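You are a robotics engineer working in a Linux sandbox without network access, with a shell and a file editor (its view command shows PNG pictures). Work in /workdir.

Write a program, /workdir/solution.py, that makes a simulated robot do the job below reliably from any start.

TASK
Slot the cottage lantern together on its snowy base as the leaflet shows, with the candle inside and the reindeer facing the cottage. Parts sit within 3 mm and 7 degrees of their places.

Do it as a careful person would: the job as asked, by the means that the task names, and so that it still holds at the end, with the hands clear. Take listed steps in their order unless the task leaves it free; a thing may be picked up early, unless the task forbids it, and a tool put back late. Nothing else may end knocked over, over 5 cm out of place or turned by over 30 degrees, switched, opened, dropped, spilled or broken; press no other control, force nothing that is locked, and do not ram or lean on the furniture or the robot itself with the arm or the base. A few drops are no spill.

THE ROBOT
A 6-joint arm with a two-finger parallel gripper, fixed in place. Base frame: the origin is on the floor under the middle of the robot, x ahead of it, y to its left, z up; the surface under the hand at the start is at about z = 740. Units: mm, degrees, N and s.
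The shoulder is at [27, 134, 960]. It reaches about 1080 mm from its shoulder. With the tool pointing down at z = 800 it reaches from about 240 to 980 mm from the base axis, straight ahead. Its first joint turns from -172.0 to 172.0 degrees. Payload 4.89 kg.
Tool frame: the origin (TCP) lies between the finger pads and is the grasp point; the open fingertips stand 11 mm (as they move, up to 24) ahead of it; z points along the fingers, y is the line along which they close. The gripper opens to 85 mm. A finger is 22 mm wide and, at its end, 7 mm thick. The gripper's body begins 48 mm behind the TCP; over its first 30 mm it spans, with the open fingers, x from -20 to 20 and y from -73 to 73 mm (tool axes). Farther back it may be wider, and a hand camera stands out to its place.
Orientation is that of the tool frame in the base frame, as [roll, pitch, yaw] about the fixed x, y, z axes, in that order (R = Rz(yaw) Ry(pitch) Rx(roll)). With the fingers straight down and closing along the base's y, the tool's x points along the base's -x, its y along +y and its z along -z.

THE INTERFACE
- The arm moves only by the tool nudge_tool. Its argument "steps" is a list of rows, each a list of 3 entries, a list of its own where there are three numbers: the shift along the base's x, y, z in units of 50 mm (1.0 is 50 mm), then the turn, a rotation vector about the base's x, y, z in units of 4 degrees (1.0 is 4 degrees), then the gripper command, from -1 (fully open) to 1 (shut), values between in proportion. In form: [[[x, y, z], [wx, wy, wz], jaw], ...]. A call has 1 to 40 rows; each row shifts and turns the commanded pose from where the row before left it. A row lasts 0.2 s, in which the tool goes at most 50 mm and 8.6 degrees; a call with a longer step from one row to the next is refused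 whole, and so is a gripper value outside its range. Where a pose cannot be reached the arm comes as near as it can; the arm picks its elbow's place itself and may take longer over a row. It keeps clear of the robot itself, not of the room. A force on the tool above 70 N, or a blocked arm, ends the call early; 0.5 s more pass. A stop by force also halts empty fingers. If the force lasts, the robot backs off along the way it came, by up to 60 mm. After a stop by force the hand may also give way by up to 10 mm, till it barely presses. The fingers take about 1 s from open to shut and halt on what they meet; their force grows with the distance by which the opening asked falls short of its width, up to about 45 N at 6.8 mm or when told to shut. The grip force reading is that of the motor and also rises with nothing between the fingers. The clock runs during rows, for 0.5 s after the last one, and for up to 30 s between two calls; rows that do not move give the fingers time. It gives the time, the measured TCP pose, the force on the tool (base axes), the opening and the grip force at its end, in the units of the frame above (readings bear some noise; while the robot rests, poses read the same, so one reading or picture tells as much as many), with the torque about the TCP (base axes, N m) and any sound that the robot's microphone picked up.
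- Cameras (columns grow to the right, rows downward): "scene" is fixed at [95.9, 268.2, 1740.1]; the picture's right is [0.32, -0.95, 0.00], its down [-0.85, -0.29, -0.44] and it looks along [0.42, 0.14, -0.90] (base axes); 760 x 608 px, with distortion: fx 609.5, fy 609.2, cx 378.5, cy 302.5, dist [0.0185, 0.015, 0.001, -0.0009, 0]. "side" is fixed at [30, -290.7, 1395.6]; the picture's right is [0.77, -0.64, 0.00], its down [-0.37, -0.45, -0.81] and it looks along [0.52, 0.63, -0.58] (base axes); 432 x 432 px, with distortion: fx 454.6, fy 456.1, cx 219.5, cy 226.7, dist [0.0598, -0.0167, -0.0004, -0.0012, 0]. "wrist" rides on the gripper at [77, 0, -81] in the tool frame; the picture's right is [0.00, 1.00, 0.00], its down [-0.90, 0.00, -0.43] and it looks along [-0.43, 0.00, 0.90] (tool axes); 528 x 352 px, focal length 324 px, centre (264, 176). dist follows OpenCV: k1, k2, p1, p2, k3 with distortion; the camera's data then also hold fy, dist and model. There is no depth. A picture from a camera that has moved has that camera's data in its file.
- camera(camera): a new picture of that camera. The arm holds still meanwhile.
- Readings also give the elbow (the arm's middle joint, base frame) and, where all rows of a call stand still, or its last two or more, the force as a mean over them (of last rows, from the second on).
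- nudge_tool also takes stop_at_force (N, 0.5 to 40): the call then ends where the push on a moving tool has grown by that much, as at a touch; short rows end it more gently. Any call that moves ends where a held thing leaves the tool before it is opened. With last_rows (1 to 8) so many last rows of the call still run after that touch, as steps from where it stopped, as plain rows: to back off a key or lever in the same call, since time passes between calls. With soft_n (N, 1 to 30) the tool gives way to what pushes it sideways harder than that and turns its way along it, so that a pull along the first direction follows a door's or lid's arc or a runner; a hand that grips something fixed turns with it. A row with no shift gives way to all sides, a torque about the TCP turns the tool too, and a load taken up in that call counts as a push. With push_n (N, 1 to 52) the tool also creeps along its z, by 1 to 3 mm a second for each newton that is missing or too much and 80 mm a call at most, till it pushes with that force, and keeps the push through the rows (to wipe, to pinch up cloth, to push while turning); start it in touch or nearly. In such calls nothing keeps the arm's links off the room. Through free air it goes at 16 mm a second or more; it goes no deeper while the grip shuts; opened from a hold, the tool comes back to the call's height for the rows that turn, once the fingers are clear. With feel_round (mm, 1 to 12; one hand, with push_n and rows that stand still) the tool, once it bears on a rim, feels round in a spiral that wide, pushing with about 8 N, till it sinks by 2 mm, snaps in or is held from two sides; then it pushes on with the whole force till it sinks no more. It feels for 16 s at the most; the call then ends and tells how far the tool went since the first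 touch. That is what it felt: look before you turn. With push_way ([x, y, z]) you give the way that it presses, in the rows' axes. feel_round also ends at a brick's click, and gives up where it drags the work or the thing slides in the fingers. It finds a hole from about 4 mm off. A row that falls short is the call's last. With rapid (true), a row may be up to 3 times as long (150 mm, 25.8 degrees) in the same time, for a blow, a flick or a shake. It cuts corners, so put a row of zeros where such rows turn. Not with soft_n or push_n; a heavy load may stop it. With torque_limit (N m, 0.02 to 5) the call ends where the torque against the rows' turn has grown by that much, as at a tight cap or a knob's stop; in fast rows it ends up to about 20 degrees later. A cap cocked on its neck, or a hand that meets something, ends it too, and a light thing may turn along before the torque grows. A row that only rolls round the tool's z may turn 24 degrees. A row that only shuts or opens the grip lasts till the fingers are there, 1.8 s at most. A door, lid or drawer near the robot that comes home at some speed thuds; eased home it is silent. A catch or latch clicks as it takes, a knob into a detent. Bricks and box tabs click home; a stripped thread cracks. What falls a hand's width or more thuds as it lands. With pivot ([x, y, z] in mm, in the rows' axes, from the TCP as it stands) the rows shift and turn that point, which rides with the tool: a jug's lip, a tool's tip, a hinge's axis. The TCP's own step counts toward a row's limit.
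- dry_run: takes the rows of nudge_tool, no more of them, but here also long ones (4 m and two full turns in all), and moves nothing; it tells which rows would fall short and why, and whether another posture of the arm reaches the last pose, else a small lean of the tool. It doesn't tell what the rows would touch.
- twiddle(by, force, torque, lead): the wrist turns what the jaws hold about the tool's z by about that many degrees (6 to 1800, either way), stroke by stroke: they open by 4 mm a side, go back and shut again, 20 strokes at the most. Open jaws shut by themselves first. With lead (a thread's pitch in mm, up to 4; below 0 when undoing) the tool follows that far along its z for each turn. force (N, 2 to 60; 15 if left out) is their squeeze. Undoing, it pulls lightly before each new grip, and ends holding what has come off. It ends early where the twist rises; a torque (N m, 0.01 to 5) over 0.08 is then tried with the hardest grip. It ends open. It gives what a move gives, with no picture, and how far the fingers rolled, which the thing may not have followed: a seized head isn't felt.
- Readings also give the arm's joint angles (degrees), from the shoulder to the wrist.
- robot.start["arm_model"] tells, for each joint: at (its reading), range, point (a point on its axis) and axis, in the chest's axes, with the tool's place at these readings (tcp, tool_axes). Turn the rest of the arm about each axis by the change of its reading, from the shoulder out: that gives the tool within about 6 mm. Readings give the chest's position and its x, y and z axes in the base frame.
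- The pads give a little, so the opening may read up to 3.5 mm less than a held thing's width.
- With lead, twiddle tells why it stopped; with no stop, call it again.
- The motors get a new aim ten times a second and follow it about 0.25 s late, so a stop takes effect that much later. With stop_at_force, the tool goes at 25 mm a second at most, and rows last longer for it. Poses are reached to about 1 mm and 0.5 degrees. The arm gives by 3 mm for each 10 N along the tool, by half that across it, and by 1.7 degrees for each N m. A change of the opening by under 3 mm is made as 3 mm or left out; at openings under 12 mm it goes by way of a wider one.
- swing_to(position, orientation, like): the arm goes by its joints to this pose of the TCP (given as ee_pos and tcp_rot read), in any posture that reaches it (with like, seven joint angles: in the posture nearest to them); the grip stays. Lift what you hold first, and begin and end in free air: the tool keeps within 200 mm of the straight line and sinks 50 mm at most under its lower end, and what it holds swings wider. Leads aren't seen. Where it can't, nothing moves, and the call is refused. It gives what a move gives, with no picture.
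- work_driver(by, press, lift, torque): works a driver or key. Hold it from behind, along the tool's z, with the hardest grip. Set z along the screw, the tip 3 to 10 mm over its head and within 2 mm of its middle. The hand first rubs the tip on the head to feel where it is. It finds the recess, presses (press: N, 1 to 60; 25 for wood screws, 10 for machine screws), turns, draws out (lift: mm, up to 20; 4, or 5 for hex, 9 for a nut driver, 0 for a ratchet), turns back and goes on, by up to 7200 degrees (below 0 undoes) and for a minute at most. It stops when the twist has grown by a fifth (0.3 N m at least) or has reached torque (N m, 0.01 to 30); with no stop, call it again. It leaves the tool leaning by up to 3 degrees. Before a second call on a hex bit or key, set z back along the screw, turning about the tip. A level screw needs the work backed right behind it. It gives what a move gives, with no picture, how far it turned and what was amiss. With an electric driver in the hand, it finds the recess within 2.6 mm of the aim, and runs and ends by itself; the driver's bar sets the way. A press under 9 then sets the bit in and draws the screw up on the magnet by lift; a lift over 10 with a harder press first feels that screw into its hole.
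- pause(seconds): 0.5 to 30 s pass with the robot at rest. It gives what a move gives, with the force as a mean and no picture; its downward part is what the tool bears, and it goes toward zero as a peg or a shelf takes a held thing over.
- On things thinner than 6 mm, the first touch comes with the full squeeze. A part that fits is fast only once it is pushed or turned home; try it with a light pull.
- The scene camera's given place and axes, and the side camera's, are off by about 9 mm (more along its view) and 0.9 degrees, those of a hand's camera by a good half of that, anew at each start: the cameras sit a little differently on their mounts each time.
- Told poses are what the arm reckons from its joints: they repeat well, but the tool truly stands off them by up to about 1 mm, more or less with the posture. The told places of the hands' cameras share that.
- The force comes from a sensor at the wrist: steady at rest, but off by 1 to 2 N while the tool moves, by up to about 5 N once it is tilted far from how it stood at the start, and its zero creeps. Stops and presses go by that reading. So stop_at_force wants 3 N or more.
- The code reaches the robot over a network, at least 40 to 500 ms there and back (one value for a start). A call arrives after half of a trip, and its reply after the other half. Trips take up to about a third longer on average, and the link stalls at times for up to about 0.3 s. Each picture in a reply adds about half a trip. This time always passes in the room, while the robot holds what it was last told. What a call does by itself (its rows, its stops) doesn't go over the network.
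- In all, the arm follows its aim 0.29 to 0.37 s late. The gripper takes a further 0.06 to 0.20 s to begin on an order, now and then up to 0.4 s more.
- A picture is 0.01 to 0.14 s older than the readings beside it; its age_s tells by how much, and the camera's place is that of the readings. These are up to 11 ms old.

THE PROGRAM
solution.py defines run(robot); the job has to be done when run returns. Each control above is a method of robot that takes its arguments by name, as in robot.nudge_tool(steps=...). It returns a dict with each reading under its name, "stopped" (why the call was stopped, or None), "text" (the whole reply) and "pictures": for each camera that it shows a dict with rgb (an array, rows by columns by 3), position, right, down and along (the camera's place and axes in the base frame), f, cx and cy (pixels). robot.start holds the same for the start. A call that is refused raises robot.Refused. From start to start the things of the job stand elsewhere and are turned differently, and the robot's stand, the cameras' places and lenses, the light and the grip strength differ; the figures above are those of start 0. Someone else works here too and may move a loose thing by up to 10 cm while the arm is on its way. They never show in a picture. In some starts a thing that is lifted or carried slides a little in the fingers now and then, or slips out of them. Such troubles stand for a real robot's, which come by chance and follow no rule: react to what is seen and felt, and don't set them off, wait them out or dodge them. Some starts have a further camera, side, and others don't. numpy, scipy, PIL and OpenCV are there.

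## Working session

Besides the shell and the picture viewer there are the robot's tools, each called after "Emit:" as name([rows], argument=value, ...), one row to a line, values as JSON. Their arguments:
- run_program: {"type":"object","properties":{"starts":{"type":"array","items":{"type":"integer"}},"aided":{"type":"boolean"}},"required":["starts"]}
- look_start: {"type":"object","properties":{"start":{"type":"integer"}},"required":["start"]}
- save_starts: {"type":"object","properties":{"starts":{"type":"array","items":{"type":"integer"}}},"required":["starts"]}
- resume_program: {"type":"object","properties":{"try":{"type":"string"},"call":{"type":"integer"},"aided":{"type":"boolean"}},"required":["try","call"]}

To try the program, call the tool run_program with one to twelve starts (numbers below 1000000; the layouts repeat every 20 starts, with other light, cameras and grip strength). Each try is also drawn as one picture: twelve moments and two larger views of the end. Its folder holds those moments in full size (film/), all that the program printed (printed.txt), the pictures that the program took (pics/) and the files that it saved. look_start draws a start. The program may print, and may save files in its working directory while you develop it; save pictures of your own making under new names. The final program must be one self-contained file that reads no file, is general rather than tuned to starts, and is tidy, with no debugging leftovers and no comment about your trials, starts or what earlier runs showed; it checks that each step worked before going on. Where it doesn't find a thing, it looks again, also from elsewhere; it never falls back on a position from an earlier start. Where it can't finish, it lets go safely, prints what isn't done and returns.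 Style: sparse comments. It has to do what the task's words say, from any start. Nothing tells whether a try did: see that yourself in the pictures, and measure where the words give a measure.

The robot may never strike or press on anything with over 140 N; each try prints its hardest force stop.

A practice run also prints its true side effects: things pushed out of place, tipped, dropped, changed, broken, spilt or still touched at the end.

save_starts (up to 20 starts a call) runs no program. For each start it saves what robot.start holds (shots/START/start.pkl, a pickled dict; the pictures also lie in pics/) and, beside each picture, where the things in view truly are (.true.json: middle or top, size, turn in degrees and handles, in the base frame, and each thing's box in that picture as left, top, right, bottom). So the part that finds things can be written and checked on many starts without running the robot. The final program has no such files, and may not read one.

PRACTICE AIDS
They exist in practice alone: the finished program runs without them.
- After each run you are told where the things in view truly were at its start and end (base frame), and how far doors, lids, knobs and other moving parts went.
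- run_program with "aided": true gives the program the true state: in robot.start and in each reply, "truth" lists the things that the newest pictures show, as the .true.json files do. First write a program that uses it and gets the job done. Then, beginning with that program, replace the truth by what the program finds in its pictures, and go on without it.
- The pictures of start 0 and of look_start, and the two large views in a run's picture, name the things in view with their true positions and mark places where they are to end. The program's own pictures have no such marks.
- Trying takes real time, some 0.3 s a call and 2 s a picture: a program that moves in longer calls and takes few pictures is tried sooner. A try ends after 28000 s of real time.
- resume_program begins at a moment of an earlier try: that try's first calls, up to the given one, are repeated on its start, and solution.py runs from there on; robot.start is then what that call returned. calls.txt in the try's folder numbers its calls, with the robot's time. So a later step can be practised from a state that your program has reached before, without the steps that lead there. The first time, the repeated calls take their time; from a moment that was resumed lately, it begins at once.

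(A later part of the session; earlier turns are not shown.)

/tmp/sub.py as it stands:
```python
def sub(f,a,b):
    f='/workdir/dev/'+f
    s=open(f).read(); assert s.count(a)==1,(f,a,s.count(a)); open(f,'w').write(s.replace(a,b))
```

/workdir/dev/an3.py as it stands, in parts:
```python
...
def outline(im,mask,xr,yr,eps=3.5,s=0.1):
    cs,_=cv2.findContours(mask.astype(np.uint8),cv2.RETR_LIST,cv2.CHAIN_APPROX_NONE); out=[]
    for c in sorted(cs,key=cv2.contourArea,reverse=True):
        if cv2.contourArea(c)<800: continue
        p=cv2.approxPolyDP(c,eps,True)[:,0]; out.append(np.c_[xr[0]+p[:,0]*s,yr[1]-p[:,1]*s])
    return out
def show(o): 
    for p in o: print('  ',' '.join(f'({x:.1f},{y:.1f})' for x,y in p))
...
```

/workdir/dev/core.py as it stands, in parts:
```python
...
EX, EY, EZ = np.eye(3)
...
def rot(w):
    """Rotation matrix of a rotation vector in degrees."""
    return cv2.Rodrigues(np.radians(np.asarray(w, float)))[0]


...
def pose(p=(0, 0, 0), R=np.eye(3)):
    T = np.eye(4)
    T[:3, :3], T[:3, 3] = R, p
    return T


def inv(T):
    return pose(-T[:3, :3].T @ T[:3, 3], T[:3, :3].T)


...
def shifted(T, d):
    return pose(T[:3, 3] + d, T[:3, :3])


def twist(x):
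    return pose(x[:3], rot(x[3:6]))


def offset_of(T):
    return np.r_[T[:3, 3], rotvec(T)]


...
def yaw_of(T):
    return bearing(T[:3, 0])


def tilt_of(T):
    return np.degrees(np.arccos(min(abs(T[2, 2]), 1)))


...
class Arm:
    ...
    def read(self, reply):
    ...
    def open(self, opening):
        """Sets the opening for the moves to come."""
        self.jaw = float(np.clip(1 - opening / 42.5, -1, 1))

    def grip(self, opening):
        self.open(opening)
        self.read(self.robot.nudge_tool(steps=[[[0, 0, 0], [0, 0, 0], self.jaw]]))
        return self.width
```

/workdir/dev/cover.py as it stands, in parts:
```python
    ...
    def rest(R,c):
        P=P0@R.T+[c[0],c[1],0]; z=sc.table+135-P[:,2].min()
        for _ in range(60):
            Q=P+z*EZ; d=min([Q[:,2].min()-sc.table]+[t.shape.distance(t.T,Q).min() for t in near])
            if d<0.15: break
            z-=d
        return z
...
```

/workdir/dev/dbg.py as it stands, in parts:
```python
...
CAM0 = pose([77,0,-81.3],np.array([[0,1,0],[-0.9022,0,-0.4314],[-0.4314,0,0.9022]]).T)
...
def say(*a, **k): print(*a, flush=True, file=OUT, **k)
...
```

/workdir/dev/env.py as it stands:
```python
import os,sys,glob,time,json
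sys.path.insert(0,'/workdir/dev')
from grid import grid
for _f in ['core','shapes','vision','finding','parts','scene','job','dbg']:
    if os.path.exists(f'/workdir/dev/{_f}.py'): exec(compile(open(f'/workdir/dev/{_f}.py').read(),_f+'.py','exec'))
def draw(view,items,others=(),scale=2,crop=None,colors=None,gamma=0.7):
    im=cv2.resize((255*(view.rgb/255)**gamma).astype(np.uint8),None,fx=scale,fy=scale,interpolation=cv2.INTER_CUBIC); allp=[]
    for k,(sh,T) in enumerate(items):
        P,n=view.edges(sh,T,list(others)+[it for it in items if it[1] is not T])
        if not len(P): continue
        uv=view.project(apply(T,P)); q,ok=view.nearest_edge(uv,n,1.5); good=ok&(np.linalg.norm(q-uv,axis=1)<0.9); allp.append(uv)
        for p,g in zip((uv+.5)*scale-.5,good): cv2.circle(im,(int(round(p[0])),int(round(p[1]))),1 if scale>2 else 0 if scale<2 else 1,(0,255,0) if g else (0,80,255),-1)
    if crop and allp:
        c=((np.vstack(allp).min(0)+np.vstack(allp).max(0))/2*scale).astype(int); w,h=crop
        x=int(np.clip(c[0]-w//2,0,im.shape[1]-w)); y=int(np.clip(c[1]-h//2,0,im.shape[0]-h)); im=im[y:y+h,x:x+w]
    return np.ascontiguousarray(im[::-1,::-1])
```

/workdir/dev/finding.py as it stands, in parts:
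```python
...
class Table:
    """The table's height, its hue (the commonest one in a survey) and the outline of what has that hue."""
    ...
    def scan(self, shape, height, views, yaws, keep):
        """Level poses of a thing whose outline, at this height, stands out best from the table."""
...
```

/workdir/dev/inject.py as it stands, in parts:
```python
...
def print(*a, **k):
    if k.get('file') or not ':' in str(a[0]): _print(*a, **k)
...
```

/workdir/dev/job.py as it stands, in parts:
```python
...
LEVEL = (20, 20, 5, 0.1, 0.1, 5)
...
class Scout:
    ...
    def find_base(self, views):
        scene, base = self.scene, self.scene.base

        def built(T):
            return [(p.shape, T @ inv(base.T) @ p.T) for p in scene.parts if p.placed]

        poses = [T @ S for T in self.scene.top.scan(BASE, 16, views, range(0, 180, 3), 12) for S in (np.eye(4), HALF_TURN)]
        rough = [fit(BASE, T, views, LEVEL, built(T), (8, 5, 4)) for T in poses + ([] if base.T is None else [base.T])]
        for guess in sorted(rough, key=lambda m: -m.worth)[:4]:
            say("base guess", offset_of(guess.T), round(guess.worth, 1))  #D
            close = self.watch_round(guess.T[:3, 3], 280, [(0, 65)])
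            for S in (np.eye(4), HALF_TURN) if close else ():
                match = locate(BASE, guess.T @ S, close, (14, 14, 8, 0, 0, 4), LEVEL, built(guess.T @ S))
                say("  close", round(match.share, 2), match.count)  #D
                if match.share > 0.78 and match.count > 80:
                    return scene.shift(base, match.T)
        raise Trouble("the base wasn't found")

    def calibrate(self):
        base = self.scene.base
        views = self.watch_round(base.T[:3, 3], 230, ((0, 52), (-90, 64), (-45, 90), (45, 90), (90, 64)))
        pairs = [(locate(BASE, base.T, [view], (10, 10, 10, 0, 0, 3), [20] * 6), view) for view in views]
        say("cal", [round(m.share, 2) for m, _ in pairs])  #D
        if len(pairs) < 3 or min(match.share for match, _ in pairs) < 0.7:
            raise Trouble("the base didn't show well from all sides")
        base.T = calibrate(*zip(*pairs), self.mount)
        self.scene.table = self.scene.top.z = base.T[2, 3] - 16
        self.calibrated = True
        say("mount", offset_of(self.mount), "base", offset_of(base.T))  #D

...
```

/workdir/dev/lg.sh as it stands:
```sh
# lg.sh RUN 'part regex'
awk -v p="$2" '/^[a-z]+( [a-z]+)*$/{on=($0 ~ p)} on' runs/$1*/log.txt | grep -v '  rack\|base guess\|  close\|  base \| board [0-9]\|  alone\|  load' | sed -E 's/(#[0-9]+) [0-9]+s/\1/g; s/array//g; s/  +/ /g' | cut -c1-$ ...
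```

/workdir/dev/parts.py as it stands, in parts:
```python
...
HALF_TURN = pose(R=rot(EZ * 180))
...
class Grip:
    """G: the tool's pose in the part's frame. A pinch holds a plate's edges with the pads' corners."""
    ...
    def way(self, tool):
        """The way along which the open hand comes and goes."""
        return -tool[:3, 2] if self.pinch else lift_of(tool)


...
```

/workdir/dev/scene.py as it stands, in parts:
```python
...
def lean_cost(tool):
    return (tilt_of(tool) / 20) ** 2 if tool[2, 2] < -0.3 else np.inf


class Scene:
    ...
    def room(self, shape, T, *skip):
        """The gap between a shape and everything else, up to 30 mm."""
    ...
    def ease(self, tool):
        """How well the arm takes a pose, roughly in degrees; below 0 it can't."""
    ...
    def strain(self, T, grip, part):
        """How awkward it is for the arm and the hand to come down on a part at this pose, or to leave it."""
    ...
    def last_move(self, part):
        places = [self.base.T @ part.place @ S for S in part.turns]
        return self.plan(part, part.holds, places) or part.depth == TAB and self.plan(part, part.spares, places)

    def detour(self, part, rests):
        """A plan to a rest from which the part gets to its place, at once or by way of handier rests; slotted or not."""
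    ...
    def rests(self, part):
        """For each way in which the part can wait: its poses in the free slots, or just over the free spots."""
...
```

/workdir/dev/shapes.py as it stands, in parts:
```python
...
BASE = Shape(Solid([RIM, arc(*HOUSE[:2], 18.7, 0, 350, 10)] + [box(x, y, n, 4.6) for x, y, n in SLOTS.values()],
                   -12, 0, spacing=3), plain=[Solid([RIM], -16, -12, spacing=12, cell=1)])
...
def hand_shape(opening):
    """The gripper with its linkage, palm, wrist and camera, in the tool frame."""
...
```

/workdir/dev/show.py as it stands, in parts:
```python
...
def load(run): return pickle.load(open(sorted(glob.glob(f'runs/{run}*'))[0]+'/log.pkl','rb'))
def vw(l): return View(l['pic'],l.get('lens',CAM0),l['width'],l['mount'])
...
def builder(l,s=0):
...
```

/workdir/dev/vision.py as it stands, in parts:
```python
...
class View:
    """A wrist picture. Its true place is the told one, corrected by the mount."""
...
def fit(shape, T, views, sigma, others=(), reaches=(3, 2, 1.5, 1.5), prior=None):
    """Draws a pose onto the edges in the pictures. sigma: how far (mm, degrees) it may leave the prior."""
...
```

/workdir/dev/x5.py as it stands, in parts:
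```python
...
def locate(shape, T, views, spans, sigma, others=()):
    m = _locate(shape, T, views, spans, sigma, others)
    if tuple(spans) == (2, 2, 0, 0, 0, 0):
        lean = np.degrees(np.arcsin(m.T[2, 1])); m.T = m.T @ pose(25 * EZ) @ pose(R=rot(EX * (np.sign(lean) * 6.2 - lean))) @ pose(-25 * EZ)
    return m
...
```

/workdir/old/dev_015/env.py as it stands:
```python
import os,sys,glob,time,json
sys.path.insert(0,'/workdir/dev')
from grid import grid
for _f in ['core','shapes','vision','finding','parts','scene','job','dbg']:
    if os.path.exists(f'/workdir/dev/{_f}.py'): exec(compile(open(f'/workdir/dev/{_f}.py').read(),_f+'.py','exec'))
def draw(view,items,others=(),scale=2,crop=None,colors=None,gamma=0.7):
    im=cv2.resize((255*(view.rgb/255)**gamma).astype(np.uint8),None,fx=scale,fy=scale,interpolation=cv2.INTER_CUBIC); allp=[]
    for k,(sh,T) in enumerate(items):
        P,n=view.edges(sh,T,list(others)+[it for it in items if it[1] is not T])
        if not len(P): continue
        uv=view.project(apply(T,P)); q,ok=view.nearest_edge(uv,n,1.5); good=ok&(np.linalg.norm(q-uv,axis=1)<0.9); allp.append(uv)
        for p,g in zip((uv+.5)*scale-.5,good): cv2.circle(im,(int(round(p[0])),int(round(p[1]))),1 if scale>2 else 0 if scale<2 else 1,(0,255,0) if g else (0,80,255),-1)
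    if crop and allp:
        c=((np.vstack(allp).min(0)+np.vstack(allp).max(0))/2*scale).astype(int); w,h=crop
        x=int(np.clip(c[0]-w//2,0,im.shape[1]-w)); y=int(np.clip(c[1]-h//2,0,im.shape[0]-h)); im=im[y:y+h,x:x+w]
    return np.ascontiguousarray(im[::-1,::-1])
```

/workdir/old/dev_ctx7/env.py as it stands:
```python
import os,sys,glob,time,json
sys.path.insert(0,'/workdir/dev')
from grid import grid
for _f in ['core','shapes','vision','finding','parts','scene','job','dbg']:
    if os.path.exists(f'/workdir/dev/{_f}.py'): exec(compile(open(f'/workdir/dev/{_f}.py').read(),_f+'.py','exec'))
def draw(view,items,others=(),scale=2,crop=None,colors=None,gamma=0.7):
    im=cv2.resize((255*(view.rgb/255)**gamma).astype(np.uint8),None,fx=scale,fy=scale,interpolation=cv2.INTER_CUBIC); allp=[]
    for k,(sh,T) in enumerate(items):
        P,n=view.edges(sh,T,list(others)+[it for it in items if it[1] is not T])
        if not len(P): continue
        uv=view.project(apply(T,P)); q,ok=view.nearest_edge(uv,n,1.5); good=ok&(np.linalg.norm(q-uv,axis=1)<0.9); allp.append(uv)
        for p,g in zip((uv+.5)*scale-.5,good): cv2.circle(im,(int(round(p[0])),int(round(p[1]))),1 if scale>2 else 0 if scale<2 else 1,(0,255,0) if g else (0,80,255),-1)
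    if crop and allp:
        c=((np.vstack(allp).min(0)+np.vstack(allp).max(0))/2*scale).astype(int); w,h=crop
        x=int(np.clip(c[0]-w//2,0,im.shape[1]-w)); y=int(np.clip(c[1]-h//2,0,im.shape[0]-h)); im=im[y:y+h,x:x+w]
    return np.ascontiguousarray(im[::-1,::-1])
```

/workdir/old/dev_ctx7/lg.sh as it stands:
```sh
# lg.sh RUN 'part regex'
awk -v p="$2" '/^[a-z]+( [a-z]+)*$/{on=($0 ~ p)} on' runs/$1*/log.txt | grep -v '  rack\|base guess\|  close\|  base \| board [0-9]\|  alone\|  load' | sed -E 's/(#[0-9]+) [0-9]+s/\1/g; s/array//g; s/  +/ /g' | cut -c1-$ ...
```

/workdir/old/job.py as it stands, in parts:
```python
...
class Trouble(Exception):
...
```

```bash
cd /workdir; cat dev/finding.py; cat > /tmp/cal.py <<'E'
exec(open('/workdir/dev/show.py').read())
import glob
rng=np.random.default_rng(0)
def cal(T,views,mount):
    out=[]
    for reach in (18,0):
        guesses=[T@pose((x,y,0)) for x in {-reach,0,reach} for y in {-reach,0,reach}]
        pairs=[(max((locate(BASE,S,[v],(10,10,10,0,0,3),[20]*6) for S in guesses),key=lambda m:m.share),v) for v in views]
        out.append([float(round(m.share,2)) for m,_ in pairs])
        pairs=[p for p in pairs if p[0].share>0.85]
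        if len(pairs)<3: return None,out
        T=calibrate(*zip(*pairs),mount)
    return T,out
for d in ['runs/025_start71/log.pkl','runs/025_start65/log.pkl','runs/025_start72/log.pkl','runs/025_start62/log.pkl']:
    L=pickle.load(open(d,'rb'))
    idx=[i for i,l in enumerate(L) if l['tag']=='calibrate'][:5]
    for trial in range(3):
        mount=np.eye(4)
        views=[View(L[i]['pic'],L[i].get('lens',CAM0),L[i]['width'],mount) for i in idx]
        e=twist(rng.normal(size=6)*[6,6,6,.6,.6,.6]*(trial>0))
        T=L[idx[0]]['things']['base']
        T=views[0].told@e@inv(views[0].told)@T
        T=pose(T[:3,3],rot(EZ*yaw_of(T)))
        for v in views: v.told=v.told@e
        t=time.time()
        B,out=cal(T,views,mount)
        print(d[5:16],out,'mount',offset_of(mount),'true',offset_of(e@mount),B is not None and offset_of(B),round(time.time()-t,1))
E
OMP_NUM_THREADS=1 python3 /tmp/cal.py
```

```text
# ---------------------------------------------------------------- finding

CELL = 3.0
GRID = np.dstack(np.meshgrid(np.arange(150, 1200, CELL), np.arange(-600, 1050, CELL), indexing="ij"))


def laid_flat(view, image, z):
    """A picture as a map of the plane at this height."""
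    return sample(np.float32(image), view.project(np.dstack([GRID, np.full(GRID.shape[:2], z)])))


def mean_map(views, images, masks, z):
    """The mean of the pictures where their masks hold; 0 where none does."""
    weights = [laid_flat(v, m, z) > 0.99 for v, m in zip(views, masks)]
    return np.float32(sum(laid_flat(v, i, z) * w for v, i, w in zip(views, images, weights)) / np.maximum(sum(weights), 1))


def peaks(scores, size, keep):
    found = np.flatnonzero(scores == cv2.dilate(scores, np.ones((size, size))))
    return [(scores.flat[i], GRID.reshape(-1, 2)[i]) for i in found[np.argsort(-scores.flat[found])[:keep]]]


def tones(view):
    """Two measures of hue, and the brightness, all as logarithms."""
    r, g, b = np.log(cv2.GaussianBlur(view.rgb, (0, 0), 1.0) + 12).transpose(2, 0, 1)
    return np.dstack([r - b, 2 * g - r - b, g])


class Table:
    """The table's height, its hue (the commonest one in a survey) and the outline of what has that hue."""

    def __init__(self, views, z):
        self.z = z
        hues = np.vstack([tones(v)[~v.covered([])][::7, :2] for v in views])
        counts, *bins = np.histogram2d(*hues.T, 100, [(-1, 1)] * 2)
        i, j = np.unravel_index(ndimage.gaussian_filter(counts, 1.5).argmax(), counts.shape)
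        self.hue = np.array([bins[0][i], bins[1][j]]) + 0.01
        labels = ndimage.label(ndimage.binary_opening(self.filled(views, z) < -0.3, np.ones((13, 13))))[0]
        sizes = np.bincount(labels.ravel())
        sizes[0] = 0
        self.outline = cv2.convexHull(np.float32(GRID[sizes[labels] > 0.2 * sizes.max()]))[:, 0]
        cells = np.int32((self.outline - GRID[0, 0]) / CELL)[:, ::-1].copy()
        self.inside = CELL * ndimage.distance_transform_edt(cv2.fillConvexPoly(np.zeros(labels.shape), cells, 1))

    def filled(self, views, z):
        """A map that is -1 on the bare table, 1 on other things and 0 where nothing was seen."""
        images = [np.clip((np.abs(tones(v)[..., :2] - self.hue).max(2) - 0.12) / 0.04, -1, 1) for v in views]
        return mean_map(views, images, [~v.covered([]) for v in views], z)

    def scan(self, shape, height, views, yaws, keep):
        """Level poses of a thing whose outline, at this height, stands out best from the table."""
        z = self.z + height
        filled = self.filled(views, z) * (self.inside > 0)
        footprint = np.array(box(0, 15, 420, 30) if shape is LEAFLET else shape.solids[0].loops[0])
        half, found = int(np.linalg.norm(footprint, axis=1).max() / CELL) + 8, []
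        for yaw in yaws:
            cells = (footprint @ rot(EZ * yaw)[:2, :2].T / CELL + half)[:, ::-1]
            inside = cv2.fillPoly(np.zeros((2 * half + 1,) * 2, np.float32), [np.int32(np.round(cells * 16))], 1, shift=4)
            scores = cv2.filter2D(filled, -1, inside - 0.9 * cv2.GaussianBlur(inside, (0, 0), 3), borderType=cv2.BORDER_CONSTANT)
            found += [(score, pose((*p, z), rot(EZ * yaw))) for score, p in peaks(scores, 9, 4)]
        best = []
        for _, T in sorted(found, key=lambda f: -f[0]):
            if len(best) < keep and not any(np.linalg.norm((T - S)[:3, 3]) < 15 and abs(wrap(yaw_of(T) - yaw_of(S))) < 9 for S in best):
                best.append(T)
        return best

    def strange(self, view, surfaces, things):
        """The pixels that differ from the surface they should show, and those that could be judged."""
        tone = tones(view)
        odd, judged = np.zeros((2, *tone.shape[:2]), bool)
        for slabs in [[]] + surfaces:
            outlines = [apply(s.T, s.shape.solids[0].corners() * (1, 1, 0)) for s in slabs]
            area = view.mask(outlines or [divided(np.insert(self.outline, 2, self.z, 1), 10)], -4)
            area &= ~view.covered([(t.shape, t.T) for t in things if t not in slabs])
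            if area.sum() > 400:
                d = tone - np.median(tone[area], axis=0)
                odd |= area & ((np.abs(d[..., :2]) > 0.17).any(2) | (d[..., 2] < -0.7))
                judged |= area
        return ndimage.binary_opening(odd, np.ones((3, 3))), judged

    def spots(self, views, surfaces, things):
        """Places where something unknown lies, the plainest first."""
        share = mean_map(views, *zip(*(self.strange(v, surfaces, things) for v in views)), self.z + 18)
        share = cv2.GaussianBlur(share * np.float32(np.clip(self.inside / 40 - 0.5, 0, 1)), (0, 0), 22 / CELL)
        return [np.r_[p, self.z + 8] for s, p in peaks(share, 21, 12) if s > 0.015]


def directions(step):
    n = int(41253 / step ** 2)
    z = 1 - (2 * np.arange(n) + 1) / n
    return np.array([heading(137.508 * k) for k in range(n)]) * np.sqrt(1 - z ** 2)[:, None] + z[:, None] * EZ


def unexplained(view, things):
    """The pixels that show neither the hand nor an edge of these things."""
    free = np.float32(~view.covered([], 2))
    for shape, T in things:
        P, n = view.edges(shape, T, things)
        half = 0.6 * shape.solids[0].spacing * view.f / np.linalg.norm(apply(T, P) - view.cam[:3, 3], axis=1, keepdims=True)
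        uv, along = view.project(apply(T, P)), half * n[:, ::-1] * [1, -1]
        cv2.polylines(free, list(np.int32(np.round(np.stack([uv - along, uv + along], 1)))), False, 0, 3)
    return free


def tumbled(shape, spot, view, others, keep):
    """Likely poses of a part that rests near the spot in any attitude, from the edges in one picture."""
    eye, mid = view.cam[:3, 3], spot + 18 * EZ
    way, distance = unit(mid - eye), np.linalg.norm(mid - eye)
    axes = rot(swing_of(way, view.cam[:3, 2])) @ view.cam[:3, :3]
    cell, reach = 2.0, 20
    half = int(1.5 * shape.radius / cell) + reach + 2
    plane = mid + cell * (np.dstack(np.mgrid[-half:half + 1, -half:half + 1])[..., ::-1] @ axes[:, :2].T)
    uv = view.project(plane)
    free = cv2.erode(sample(unexplained(view, others), uv), np.ones((2, 2)))[..., None]
    field = edge_field(sample(cv2.GaussianBlur(view.rgb, (0, 0), 1.0), uv), 0.3) * free
    field = (cv2.GaussianBlur(field, (0, 0), 1.0) - cv2.GaussianBlur(field, (0, 0), 4)) * free
    maps = np.array([field @ np.float32(heading(30 * k)[:2]) for k in range(12)])
    windows = np.lib.stride_tricks.sliding_window_view(maps, (2 * reach + 1,) * 2, (1, 2))
    spins = np.array([rot(EZ * a) for a in range(0, 360, 5)])
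    hull, found = np.vstack([s.corners() for s in shape.bulk]) - shape.middle, []
    for d in directions(9):
        R = rot(swing_of(EZ, d))
        e = shape.shown(shape.middle - distance * d)
        e = e[np.unique(np.round(e[:, :3] @ R.T / 3) @ [1, 1000, 0], return_index=True)[1]]
        weight = np.sqrt(len(e))
        e = e[np.linspace(0, len(e) - 1, 90).astype(int)]
        Q, along = (e[:, :3] - shape.middle) @ R.T, e[:, 3:6] @ R.T
        for k, S in enumerate(spins):
            turn = axes @ S @ R
            depth = (spot[2] - (hull @ turn[2]).min() - eye[2]) / way[2]
            at = (Q @ S.T)[:, :2] * (distance / cell / np.maximum(depth + Q[:, 2:], distance / 1.5))
            col, row = np.round(at).astype(int).T + half - reach
            kind = np.round(np.arctan2(along[:, 1], along[:, 0]) * 12 / np.pi + k / 3 + 6).astype(int) % 12
            scores = windows[kind, row, col].sum(0)
            i, j = np.unravel_index(scores.argmax(), scores.shape)
            found.append((weight * scores[i, j], turn, depth, plane[half - reach + i, half - reach + j] - eye))
    best = []
    for _, turn, depth, ray in sorted(found, key=lambda f: -f[0])[:20 * keep]:
        turn = rot(swing_of(unit(ray), way)) @ turn
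        T = pose(eye + depth * unit(ray) - turn @ shape.middle, turn)
        if all(np.abs(shape.distance(S, apply(T, shape.points[::7]))).max() > 6 for S in best):
            best.append(T)
            if len(best) == keep:
                break
    return best


def find_at(shape, spot, views, others, gap):
    """The best match of a part near the spot. gap tells how far a pose floats or is sunk into things."""
    def ranked(matches):
        return sorted(matches, key=lambda m: -m.worth)

    sigma, rough = np.array([20] * 5 + [0.1 if shape is CANDLE else 20]), []
    for view in views:
        singles = (fit(shape, T, [view], sigma / 4, others, (4, 2.5, 1.5)) for T in tumbled(shape, spot, view, others, 40))
        for single in ranked(singles)[:6]:
            ray = unit(apply(single.T, shape.middle) - view.cam[:3, 3])
            rough += ranked(fit(shape, shifted(single.T, d * ray), views, sigma, others, (7, 3)) for d in (-20, -10, 0, 10, 20))[:1]
    fine = (fit(shape, m.T, views, sigma, others, (4, 3, 2, 1.5, 1.5)) for m in ranked(rough)[:8])
    return next((m for m in ranked(fine) if abs(gap(m.T)) < 5), Match(None))
025_start71 [[1.0, 1.0, 0.99, 0.98, 0.99], [1.0, 1.0, 1.0, 1.0, 1.0]] mount [  1.2  -5.7 -12.8   0.2   0.2   0.2] true [  1.2  -5.7 -12.8   0.2   0.2   0.2] [517.1 319.1 755.7   0.    0.  -22.2] 8.4
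025_start71 [[1.0, 1.0, 0.97, 0.99, 1.0], [1.0, 1.0, 1.0, 1.0, 1.0]] mount [ -6.7 -11.3  -8.7   0.9   0.6   0.2] true [  1.2  -5.7 -12.8   0.2   0.2   0.2] [517.1 319.1 755.7   0.    0.  -22.2] 8.6
025_start71 [[1.0, 1.0, 1.0, 0.96, 0.98], [1.0, 1.0, 1.0, 1.0, 1.0]] mount [15.1 -4.3 -5.4  0.6  0.5  0.4] true [  1.2  -5.7 -12.8   0.2   0.2   0.2] [517.2 319.1 755.7   0.    0.  -22.1] 8.9
025_start65 [[0.99, 0.99, 1.0, 0.98, 1.0], [1.0, 1.0, 1.0, 1.0, 1.0]] mount [-6.7 -3.4 -6.1  0.6  0.2  0.4] true [-6.7 -3.4 -6.1  0.6  0.2  0.4] [568.9 295.6 755.8   0.    0.   11.8] 8.7
025_start65 [[0.99, 0.99, 1.0, 0.98, 1.0], [1.0, 1.0, 1.0, 1.0, 1.0]] mount [-12.1  -4.   -1.6   1.2   0.5   0.3] true [-6.7 -3.4 -6.1  0.6  0.2  0.4] [568.9 295.6 755.8   0.    0.   11.7] 9.6
025_start65 [[1.0, 0.99, 1.0, 0.99, 1.0], [1.0, 1.0, 1.0, 1.0, 1.0]] mount [-0.6 -2.2 -5.1  0.3  0.1  0.2] true [-6.7 -3.4 -6.1  0.6  0.2  0.4] [568.9 295.6 755.8   0.    0.   11.7] 9.6
025_start72 [[1.0, 0.98, 0.99, 0.99, 0.96], [1.0, 1.0, 1.0, 1.0, 1.0]] mount [  3.    0.8 -10.1  -0.1  -0.2  -0. ] true [  3.    0.8 -10.1  -0.1  -0.2  -0. ] [497.  294.  756.9   0.    0.   25. ] 9.7
025_start72 [[1.0, 0.98, 1.0, 0.98, 0.98], [1.0, 1.0, 1.0, 1.0, 1.0]] mount [ -4.9  -3.7 -11.8   0.1  -1.1  -1.1] true [  3.1   0.8 -10.1  -0.1  -0.2   0. ] [497.  294.  756.9   0.    0.   24.9] 11.3
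025_start72 [[1.0, 0.98, 1.0, 0.98, 0.98], [1.0, 1.0, 1.0, 1.0, 1.0]] mount [ -7.8  -6.9 -12.4   0.6  -0.2  -0.4] true [  3.1   0.8 -10.1  -0.1  -0.2   0. ] [497.  294.  756.9   0.    0.   24.9] 10.4
025_start62 [[0.99, 1.0, 1.0, 1.0, 1.0], [0.99, 1.0, 1.0, 1.0, 1.0]] mount [-0.2 -1.8  1.2 -0.2  0.4  0.5] true [-0.2 -1.8  1.2 -0.2  0.4  0.5] [570.1 293.7 756.1   0.    0.   -9.4] 8.7
025_start62 [[0.99, 1.0, 0.99, 0.97, 1.0], [0.99, 1.0, 1.0, 1.0, 1.0]] mount [ 2.4  5.3 -9.2  0.1  0.2  0.7] true [-0.2 -1.8  1.2 -0.2  0.4  0.5] [570.1 293.7 756.1   0.    0.   -9.4] 9.7
025_start62 [[0.99, 1.0, 1.0, 0.97, 1.0], [0.99, 1.0, 1.0, 1.0, 1.0]] mount [-9.7 -9.6 -2.9  1.1  0.4  0.1] true [-0.1 -1.8  1.2 -0.2  0.4  0.6] [570.1 293.7 756.1   0.    0.   -9.5] 10.5
```

```bash
cd /workdir; python3 - <<'E'
exec(open('/tmp/sub.py').read())
sub('job.py','''        pairs = [(locate(BASE, base.T, [view], (10, 10, 10, 0, 0, 3), [20] * 6), view) for view in views]
        say("cal", [round(m.share, 2) for m, _ in pairs])  #D
        if len(pairs) < 3 or min(match.share for match, _ in pairs) < 0.7:
            raise Trouble("the base didn't show well from all sides")
        base.T = calibrate(*zip(*pairs), self.mount)
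''','''        for offsets in ((-18, 0, 18), (0,)):
            guesses = [base.T @ pose((x, y, 0)) for x in offsets for y in offsets]
            matches = [max((locate(BASE, T, [view], (10, 10, 10, 0, 0, 3), [20] * 6) for T in guesses), key=lambda m: m.share)
                       for view in views]
            say("cal", np.round([100 * m.share for m in matches]))  #D
            pairs = [(match, view) for match, view in zip(matches, views) if match.share > 0.85]
            if len(pairs) < 3:
                raise Trouble("the base didn't show well from all sides")
            base.T = calibrate(*zip(*pairs), self.mount)
''')
E
cat > /tmp/fb.py <<'E'
exec(open('/workdir/dev/show.py').read())
import glob
rng=np.random.default_rng(int(sys.argv[1]))
for d in sorted(glob.glob('runs/025_start*/log.pkl'))[int(sys.argv[1])::2]:
    L=pickle.load(open(d,'rb'))
    n=[i for i,l in enumerate(L) if l['tag']=='calibrate'][0]
    true=L[min(len(L)-1,n+6)]['things']['base']; M=L[-1]['mount']
    for trial in range(2):
        mount=np.eye(4)
        views=[View(L[i]['pic'],L[i].get('lens',CAM0),L[i]['width'],mount) for i in range(n)]
        e=twist(rng.normal(size=6)*[7,7,10,.7,.7,.7])
        for v in views: v.told=v.told@M@inv(e)
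        close=views[-1:]; views=views[:7]
        top=Table(views,740.)
        poses=[T@S for T in top.scan(BASE,16,views,range(0,180,3),12) for S in (np.eye(4),HALF_TURN)]
        rough=[fit(BASE,T,views,LEVEL,[],(8,5,4)) for T in poses]
        res=[]
        for g in sorted(rough,key=lambda m:-m.worth)[:4]:
            if np.linalg.norm((g.T-true)[:3,3])<60:
                m=max((locate(BASE,g.T@S,close,(14,14,8,0,0,4),LEVEL) for S in (np.eye(4),HALF_TURN)),key=lambda m:m.share)
                res.append((round(float(g.worth),1),round(float(m.share),2),offset_of(inv(true)@m.T).round().tolist()))
            else: res.append(('x',round(float(g.worth),1)))
        print(d[5:16],offset_of(e),res[:2],flush=True)
E
(OMP_NUM_THREADS=1 python3 /tmp/fb.py 0 > /tmp/fb0.txt &  OMP_NUM_THREADS=1 python3 /tmp/fb.py 1 > /tmp/fb1.txt; wait); cat /tmp/fb0.txt /tmp/fb1.txt | cut -c1-190
```

```text
025_start62 [ 0.9 -0.9  6.4  0.1 -0.4  0.3] [(20.3, 1.0, [-2.0, -0.0, 7.0, -0.0, 0.0, 0.0]), (20.3, 1.0, [-2.0, -0.0, 7.0, -0.0, 0.0, 0.0])]
025_start62 [ 9.1  6.6 -7.  -0.9 -0.4  0. ] [(14.2, 1.0, [-2.0, -10.0, -12.0, 0.0, 0.0, 0.0]), ('x', 6.6)]
025_start64 [-16.3  -1.5 -12.5  -0.5  -0.4  -0.2] [('x', 3.8), ('x', 3.8)]
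025_start64 [ 2.9  7.3 -1.3  1.  -0.5  0.2] [(17.4, 0.99, [0.0, -2.0, -2.0, 0.0, 0.0, 0.0]), ('x', 9.1)]
025_start66 [ 6.3  0.7 -7.4 -0.6 -0.3  0.2] [(18.2, 1.0, [-1.0, 4.0, -9.0, 0.0, -0.0, 0.0]), (18.2, 1.0, [-1.0, 4.0, -9.0, 0.0, -0.0, 0.0])]
025_start66 [-7.1 -1.5 -1.6  0.4  0.2  0.2] [(19.6, 1.0, [-1.0, -7.0, 0.0, -0.0, 0.0, 0.0]), (19.6, 1.0, [-1.0, -7.0, 0.0, -0.0, 0.0, 0.0])]
025_start69 [-4.6 -0.9  7.8  1.  -0.9  1.1] [(10.3, 0.99, [-9.0, -3.0, 10.0, 0.0, 0.0, 1.0]), ('x', 7.4)]
025_start69 [ 9.4  5.5  2.6 -0.2  1.   1.4] [('x', 3.3), ('x', 3.0)]
025_start71 [12.6  9.2  3.6 -0.8 -0.   0.5] [('x', 6.6), ('x', 5.6)]
025_start71 [-9.   2.8  4.3  0.5 -0.8 -0.5] [(7.3, 0.98, [-12.0, 6.0, 4.0, 0.0, 1.0, -0.0]), (7.1, 0.98, [-12.0, 6.0, 4.0, 0.0, 1.0, -0.0])]
025_start74 [-3.1 -8.2 17.4 -0.3  0.2 -0.2] [(18.5, 1.0, [-2.0, 1.0, 19.0, 0.0, 0.0, -0.0]), (14.9, 1.0, [-2.0, 1.0, 18.0, 0.0, 0.0, -0.0])]
025_start74 [11.1  9.2  6.3 -1.5  0.   0.5] [(8.5, 0.97, [-14.0, -16.0, -1.0, -0.0, 1.0, 0.0]), (7.8, 0.96, [-14.0, -16.0, -1.0, -0.0, 1.0, 0.0])]
025_start63 [ 2.4  5.8  3.3 -0.9  0.6  0.3] [(5.5, 0.94, [3.0, -12.0, -2.0, -0.0, 0.0, 0.0]), ('x', 5.4)]
025_start63 [-3.8  4.1  3.6  0.2  0.   0.4] [(18.6, 1.0, [-4.0, -3.0, 2.0, 0.0, -0.0, 0.0]), (18.6, 1.0, [-4.0, -3.0, 2.0, -0.0, -0.0, 0.0])]
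025_start65 [-5.2 -1.1 -4.8  0.4  0.  -0.2] [(19.9, 1.0, [3.0, 6.0, -3.0, 0.0, -0.0, -0.0]), (19.8, 1.0, [3.0, 6.0, -3.0, 0.0, -0.0, -0.0])]
025_start65 [-5.5 -1.8  0.1 -0.2  0.9  0.7] [(15.0, 0.98, [0.0, 1.0, -0.0, -0.0, -0.0, 0.0]), ('x', 6.1)]
025_start68 [-19.  -13.2  -1.7  -0.3   0.1   0.2] [(7.6, 1.0, [18.0, -13.0, 3.0, -0.0, 0.0, 0.0]), (6.5, 1.0, [18.0, -13.0, 3.0, -0.0, 0.0, 0.0])]
025_start68 [14.8 -7.8 -3.8  1.4  0.5  0.5] [('x', 7.1), ('x', 5.4)]
025_start70 [ -3.6 -11.5   1.7   0.1  -0.9  -0.5] [(6.6, 1.0, [12.0, 4.0, 6.0, 0.0, -0.0, -0.0]), ('x', 6.3)]
025_start70 [-0.5 -6.6 -1.   0.1  0.  -0.4] [(13.8, 1.0, [6.0, -2.0, 2.0, -0.0, -0.0, -0.0]), ('x', 6.4)]
025_start72 [ 4.2  6.2  3.2 -0.6  0.5 -0.4] [(14.8, 1.0, [-9.0, -8.0, -1.0, -0.0, 0.0, -1.0]), (14.8, 1.0, [-9.0, -8.0, -1.0, -0.0, 0.0, -1.0])]
025_start72 [ 6.2 -7.5  9.1 -0.  -0.9 -0.2] [(17.0, 1.0, [3.0, -2.0, 11.0, 0.0, -0.0, 0.0]), (16.6, 1.0, [3.0, -2.0, 11.0, 0.0, -0.0, 0.0])]
025_start77 [ 0.4  1.9 -9.8 -0.8  0.1 -0.3] [(13.5, 1.0, [0.0, 2.0, -12.0, -0.0, -0.0, -0.0]), (13.3, 1.0, [0.0, 2.0, -12.0, -0.0, -0.0, -0.0])]
025_start77 [  1.6   5.3 -16.5   0.2   0.9  -0.2] [(11.7, 1.0, [-6.0, 3.0, -17.0, -0.0, 0.0, -0.0]), (11.6, 1.0, [-6.0, 3.0, -17.0, -0.0, 0.0, -0.0])]
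```

```bash
cd /workdir; sed -i 's/^        rough=\[fit(BASE,T,views,LEVEL,\[\],(8,5,4)) for T in poses\]/        rough=[max((fit(BASE,T,[v],(20,20,20,.1,.1,5),[],(10,8,5,3,2)) for v in views),key=lambda m:m.worth) for T in poses]/' /tmp/fb.py
(OMP_NUM_THREADS=1 python3 /tmp/fb.py 0 > /tmp/fb0.txt &  OMP_NUM_THREADS=1 python3 /tmp/fb.py 1 > /tmp/fb1.txt; wait); cat /tmp/fb0.txt /tmp/fb1.txt | cut -c1-190
```

```text
025_start62 [ 0.9 -0.9  6.4  0.1 -0.4  0.3] [(9.7, 1.0, [-2.0, -0.0, 6.0, 0.0, 0.0, 0.0]), (9.7, 1.0, [-2.0, -0.0, 6.0, 0.0, 0.0, 0.0])]
025_start62 [ 9.1  6.6 -7.  -0.9 -0.4  0. ] [(9.7, 1.0, [-2.0, -10.0, -12.0, 0.0, 0.0, 0.0]), ('x', 4.0)]
025_start64 [-16.3  -1.5 -12.5  -0.5  -0.4  -0.2] [(8.9, 0.99, [-16.0, 10.0, -12.0, -0.0, 0.0, -0.0]), ('x', 3.1)]
025_start64 [ 2.9  7.3 -1.3  1.  -0.5  0.2] [(9.4, 0.99, [0.0, -2.0, -2.0, 0.0, 0.0, 0.0]), ('x', 2.8)]
025_start66 [ 6.3  0.7 -7.4 -0.6 -0.3  0.2] [(10.0, 1.0, [-1.0, 4.0, -9.0, -0.0, -0.0, 0.0]), (10.0, 1.0, [-1.0, 4.0, -9.0, -0.0, -0.0, 0.0])]
025_start66 [-7.1 -1.5 -1.6  0.4  0.2  0.2] [(10.0, 1.0, [-1.0, -7.0, 0.0, 0.0, 0.0, 0.0]), (10.0, 1.0, [-1.0, -7.0, 0.0, 0.0, 0.0, 0.0])]
025_start69 [-4.6 -0.9  7.8  1.  -0.9  1.1] [(8.8, 1.0, [-9.0, -3.0, 10.0, 0.0, 0.0, 1.0]), ('x', 2.1)]
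025_start69 [ 9.4  5.5  2.6 -0.2  1.   1.4] [(8.3, 0.94, [17.0, 1.0, 0.0, 0.0, -0.0, 1.0]), (3.4, 0.5, [15.0, -5.0, 7.0, 0.0, -0.0, 1.0])]
025_start71 [12.6  9.2  3.6 -0.8 -0.   0.5] [(9.3, 0.99, [2.0, -18.0, -2.0, -0.0, 0.0, 0.0]), (9.3, 0.99, [2.0, -18.0, -2.0, -0.0, 0.0, 0.0])]
025_start71 [-9.   2.8  4.3  0.5 -0.8 -0.5] [(9.3, 0.95, [-12.0, 6.0, 5.0, -0.0, 1.0, -0.0]), (9.3, 0.95, [-12.0, 6.0, 5.0, -0.0, 1.0, -0.0])]
025_start74 [-3.1 -8.2 17.4 -0.3  0.2 -0.2] [(9.8, 1.0, [-2.0, 1.0, 18.0, -0.0, 0.0, -0.0]), (9.8, 1.0, [-2.0, 1.0, 18.0, -0.0, 0.0, -0.0])]
025_start74 [11.1  9.2  6.3 -1.5  0.   0.5] [(9.8, 0.93, [-14.0, -16.0, -2.0, 0.0, 0.0, 0.0]), (9.8, 0.93, [-14.0, -16.0, -2.0, 0.0, 0.0, 0.0])]
025_start63 [ 2.4  5.8  3.3 -0.9  0.6  0.3] [(10.0, 0.97, [3.0, -12.0, -2.0, -0.0, -0.0, 0.0]), (10.0, 0.97, [3.0, -12.0, -2.0, -0.0, -0.0, 0.0])]
025_start63 [-3.8  4.1  3.6  0.2  0.   0.4] [(10.0, 1.0, [-4.0, -3.0, 2.0, -0.0, -0.0, 0.0]), (10.0, 1.0, [-4.0, -3.0, 2.0, -0.0, -0.0, 0.0])]
025_start65 [-5.2 -1.1 -4.8  0.4  0.  -0.2] [(9.8, 1.0, [3.0, 7.0, -3.0, 0.0, -0.0, -0.0]), (9.8, 1.0, [3.0, 7.0, -3.0, 0.0, -0.0, -0.0])]
025_start65 [-5.5 -1.8  0.1 -0.2  0.9  0.7] [(9.8, 0.98, [0.0, 1.0, -0.0, -0.0, -0.0, 0.0]), ('x', 3.7)]
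025_start68 [-19.  -13.2  -1.7  -0.3   0.1   0.2] [(10.0, 1.0, [18.0, -13.0, 3.0, 0.0, 0.0, 0.0]), (10.0, 1.0, [18.0, -13.0, 3.0, 0.0, 0.0, 0.0])]
025_start68 [14.8 -7.8 -3.8  1.4  0.5  0.5] [(10.0, 0.95, [-18.0, -14.0, 4.0, -0.0, 0.0, 0.0]), ('x', 3.1)]
025_start70 [ -3.6 -11.5   1.7   0.1  -0.9  -0.5] [(9.4, 0.99, [12.0, 4.0, 6.0, 0.0, -0.0, -0.0]), ('x', 3.4)]
025_start70 [-0.5 -6.6 -1.   0.1  0.  -0.4] [(9.2, 1.0, [6.0, -2.0, 2.0, 0.0, -0.0, -0.0]), ('x', 3.1)]
025_start72 [ 4.2  6.2  3.2 -0.6  0.5 -0.4] [(9.2, 1.0, [-9.0, -8.0, -1.0, -0.0, 0.0, -1.0]), (9.2, 1.0, [-9.0, -8.0, -1.0, -0.0, 0.0, -1.0])]
025_start72 [ 6.2 -7.5  9.1 -0.  -0.9 -0.2] [(8.6, 1.0, [3.0, -2.0, 11.0, 0.0, 0.0, 0.0]), (8.6, 1.0, [3.0, -2.0, 11.0, 0.0, 0.0, 0.0])]
025_start77 [ 0.4  1.9 -9.8 -0.8  0.1 -0.3] [(10.0, 1.0, [0.0, 2.0, -12.0, 0.0, -0.0, -0.0]), (10.0, 1.0, [0.0, 2.0, -12.0, 0.0, -0.0, -0.0])]
025_start77 [  1.6   5.3 -16.5   0.2   0.9  -0.2] [(10.0, 1.0, [-6.0, 4.0, -16.0, 0.0, 0.0, -0.0]), (10.0, 1.0, [-6.0, 4.0, -16.0, 0.0, 0.0, -0.0])]
```

```bash
cd /workdir; python3 - <<'E'
exec(open('/tmp/sub.py').read())
sub('job.py','''        rough = [fit(BASE, T, views, LEVEL, built(T), (8, 5, 4)) for T in poses + ([] if base.T is None else [base.T])]
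''','''        sigma = (20, 20, 0.2 if self.calibrated else 20, 0.1, 0.1, 5)
        rough = [max((fit(BASE, T, [view], sigma, built(T), (10, 8, 5, 3, 2)) for view in views), key=lambda m: m.worth)
                 for T in poses + ([] if base.T is None else [base.T])]
''')
sub('job.py','''(14, 14, 8, 0, 0, 4), LEVEL, built(guess.T @ S))''','''(14, 14, 8, 0, 0, 4), sigma, built(guess.T @ S))''')
E
grep -n LEVEL dev/job.py; bash dev/lg.sh 025_start74 'wall' 150 | grep -v "spot" | sed -n 1,46p
```

```text
5:LEVEL = (20, 20, 5, 0.1, 0.1, 5)
158:            scene.leaflet.T = max((fit(LEAFLET, T, views, LEVEL, (), (8, 5, 4)) for T in poses), key=lambda m: m.worth).T
left wall
#37 sight 0.93 364 [-0.5 -0.3 -0. -0.1 0. 0.1]
 near [ 0.1 -0.2 0. -0.2 -0. 0. ] tilt 0 grip 4 False [ 0. 0. 54.4]
 grip 4.0 force [-0.6 0.3 0.6] err [ 0.1 0.6 -0.6 0.3 -0. -0.1]
 out [-0. -0.2 0. -0.3 -0. -0. ] [ 0. 0. 16.] [-0.6 0.3 0.6]
TROUBLE left wall it slipped out of the fingers
 found left wall [665.8 506.3 756.5 70. 67.4 67.6] 90 ('err', ([ 0. , -1.9, -0.4]), 90)
#42 sight 0.81 479 [ 0.2 -0.1 -0.1 0. -0. -0.1]
#43 sight 0.82 937 [ 0.1 -0.2 0.3 -0. 0.1 0.2]
 near [ 0.1 -0.2 0.2 0. 0.1 0. ] tilt 0 grip 58.6 True [ 8. 18.1 29.3]
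 pinch False [-0.5 0.7 1.4] [-0.9 0.1 -2.6] [ 0. 0. -2.2]
 grip 59.3 force [-0.4 0.6 3.6] err [ 0.1 -0.8 0.9 -0. 0. -0.3]
 out [ 0. 0. 0. -0. 0. -0.] [-0.1 0. 16. ] [-0.4 0.6 3.6]
 rest 1 False (([510. , 401.3, 742.6, 90. , 0. , 0. ]), 0)
 down [-0.3 -1.2 0.3 -0.1 -0.2 -0. ] [-0.3 -0.2 0.9] True
#47 sight 0.98 472 [-1.4 0.4 0.9 0.1 -0.1 -0.4]
#48 sight 0.94 947 [ 0.8 -0.8 -0.2 -0.5 -0.3 0.5]
 near [-0.4 0.6 0.1 0.5 0.1 -0.1] tilt 40 grip 58.6 True [12.4 20.7 29.3]
 pinch False [-1. -0.5 0.7] [-1.1 0.6 -1.3] [ 0. 0. -2.2]
 grip 58.7 force [-1.2 -0.4 3.9] err [-0.3 0.4 1.2 0.2 0.1 -0. ]
 out [ 0. 0. 0. -0. -0. 0.] [-0. -0. 16.] [-1.2 -0.4 3.9]
 rest 1 True False
 rest 2 True False
 rest 4 True False
 rest 120 False (([510. , 401.3, 742.6, 90. , 0. , 0. ]), 41)
 down [-1.1 -0.4 -0.6 0.2 0.2 0. ] [-1.5 -0.7 1.3] True
#52 sight 0.98 469 [-1.5 0.2 -0. 0.1 0.2 -0.4]
#53 sight 0.96 894 [ 0.7 -0.6 -0.2 -0.1 -0.2 0.5]
 near [-0.3 0.5 0. 0.3 0.1 -0. ] tilt 40 grip 58.6 True [12.4 20.7 29.3]
 pinch False [-1. -0.8 0.3] [-0.9 0.1 -1.6] [ 0. 0. -2.2]
 grip 58.7 force [-1.4 -1.6 3.6] err [-0.2 0. 0.9 0.1 -0. 0.2]
 out [ 0. -0. 0. -0. 0. -0.] [ 0. -0.1 16. ] [-1.4 -1.6 3.6]
 rest 1 True False
 rest 2 True False
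 rest 4 True False
 rest 120 False (([510. , 401.3, 742.6, 90. , 0. , 0. ]), 40)
TROUBLE left wall it slipped out of the fingers
 found left wall [ 509.6 402.4 742.3 -1.2 127.6 -126.7] 90 ('err', ([-0. , -1.9, 0.1]), 90)
#59 sight 0.98 470 [ 0.2 0.3 -0.2 0.3 -0. -0.1]
#60 sight 0.94 941 [-0.4 0.3 -0.1 0. 0.1 0.3]
 near [ 0.1 -0.1 0. -0.1 -0. 0.1] tilt 40 grip 58.6 True [12.4 20.7 29.3]
 pinch False [-0.7 -1. 0.8] [ 0.3 0.1 -2.6] [ 0. 0. -2.2]
 grip 58.7 force [ 0.1 -1.1 3.2] err [-1.1 -0.1 0.4 -0.1 -0.1 0.3]
 out [ 0. -0. 0. 0. -0. 0.] [ 0. -0. 16.] [ 0.1 -1.1 3.2]
 rest 1 True False
 rest 2 True False
```

```bash
cd /workdir; cat > /tmp/t74.py <<'E'
exec(open('/workdir/dev/show.py').read())
L=load('025_start74')
print([(i,L[i]['tag']) for i in range(46,53)])
l=L[49]; j=builder(l,14); sc=j.scene; p=j.P['left wall']
sv=[vw(x) for x in L[:7]]
sc.top=Table(sv,sc.table); print(sc.top.outline.min(0),sc.top.outline.max(0))
print('last',sc.last_move(p))
d=sc.detour(p,list(sc.rests(p)))
(start,grip,rest),sl=d
print(offset_of(start),offset_of(grip.G),offset_of(rest),sl,tilt_of(rest@grip.G),sc.strain(rest,grip,p),lean_cost(rest@grip.G))
for i in (50,51):
    l=L[i]
    if l['held'] is None: continue
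    g=Grip(inv(l['held']),grip.width,pinch=True)
    print(i,l['tag'],offset_of(inv(grip.G)@g.G),sc.strain(rest,g,p),lean_cost(rest@g.G))
    tool=rest@g.G
    print([round(sc.room(hand_shape(w),shifted(tool,b*g.way(tool)+u*EZ),p),1) for w,(b,u) in zip([g.width]+[g.opening]*6,((0, 0), (0, 0), (12, 0), (30, 0), (55, 0), (55, 30), (55, 60)))],[sc.ease(shifted(tool,h*EZ)) for h in (0,70)])
E
OMP_NUM_THREADS=1 python3 /tmp/t74.py
```

```text
[(46, 'set_down'), (47, 'sight'), (48, 'sight'), (49, 'pick'), (50, 'set_down'), (51, 'set_down'), (52, 'sight')]
[ 393. -366.] [1143.  894.]
last False
[509.4 400.6 741.2  89.6  -0.3  -0.2] [  12.4   20.7   29.3  -37.9 -104.1  104.1] [669.4 562.5 785.4  66.9 -70.8  66.9] True 50.02422854289662 0.0 6.256058603279883
50 set_down [-0.3  0.   1.2 -0.   0.1 -0. ] 0.0 6.228874294031335
[np.float64(5.5), np.float64(5.5), np.float64(14.8), np.float64(26.8), 30.0, 30.0, 30.0] [np.float64(30.980477768312255), np.float64(32.08804953520138)]
51 set_down [-0.6  0.4  1.3  0.1  0.5 -0.1] 0.0 6.121918670227797
[np.float64(5.5), np.float64(5.5), np.float64(14.7), np.float64(27.1), 30.0, 30.0, 30.0] [np.float64(32.10408427669239), np.float64(32.29176626735497)]
```

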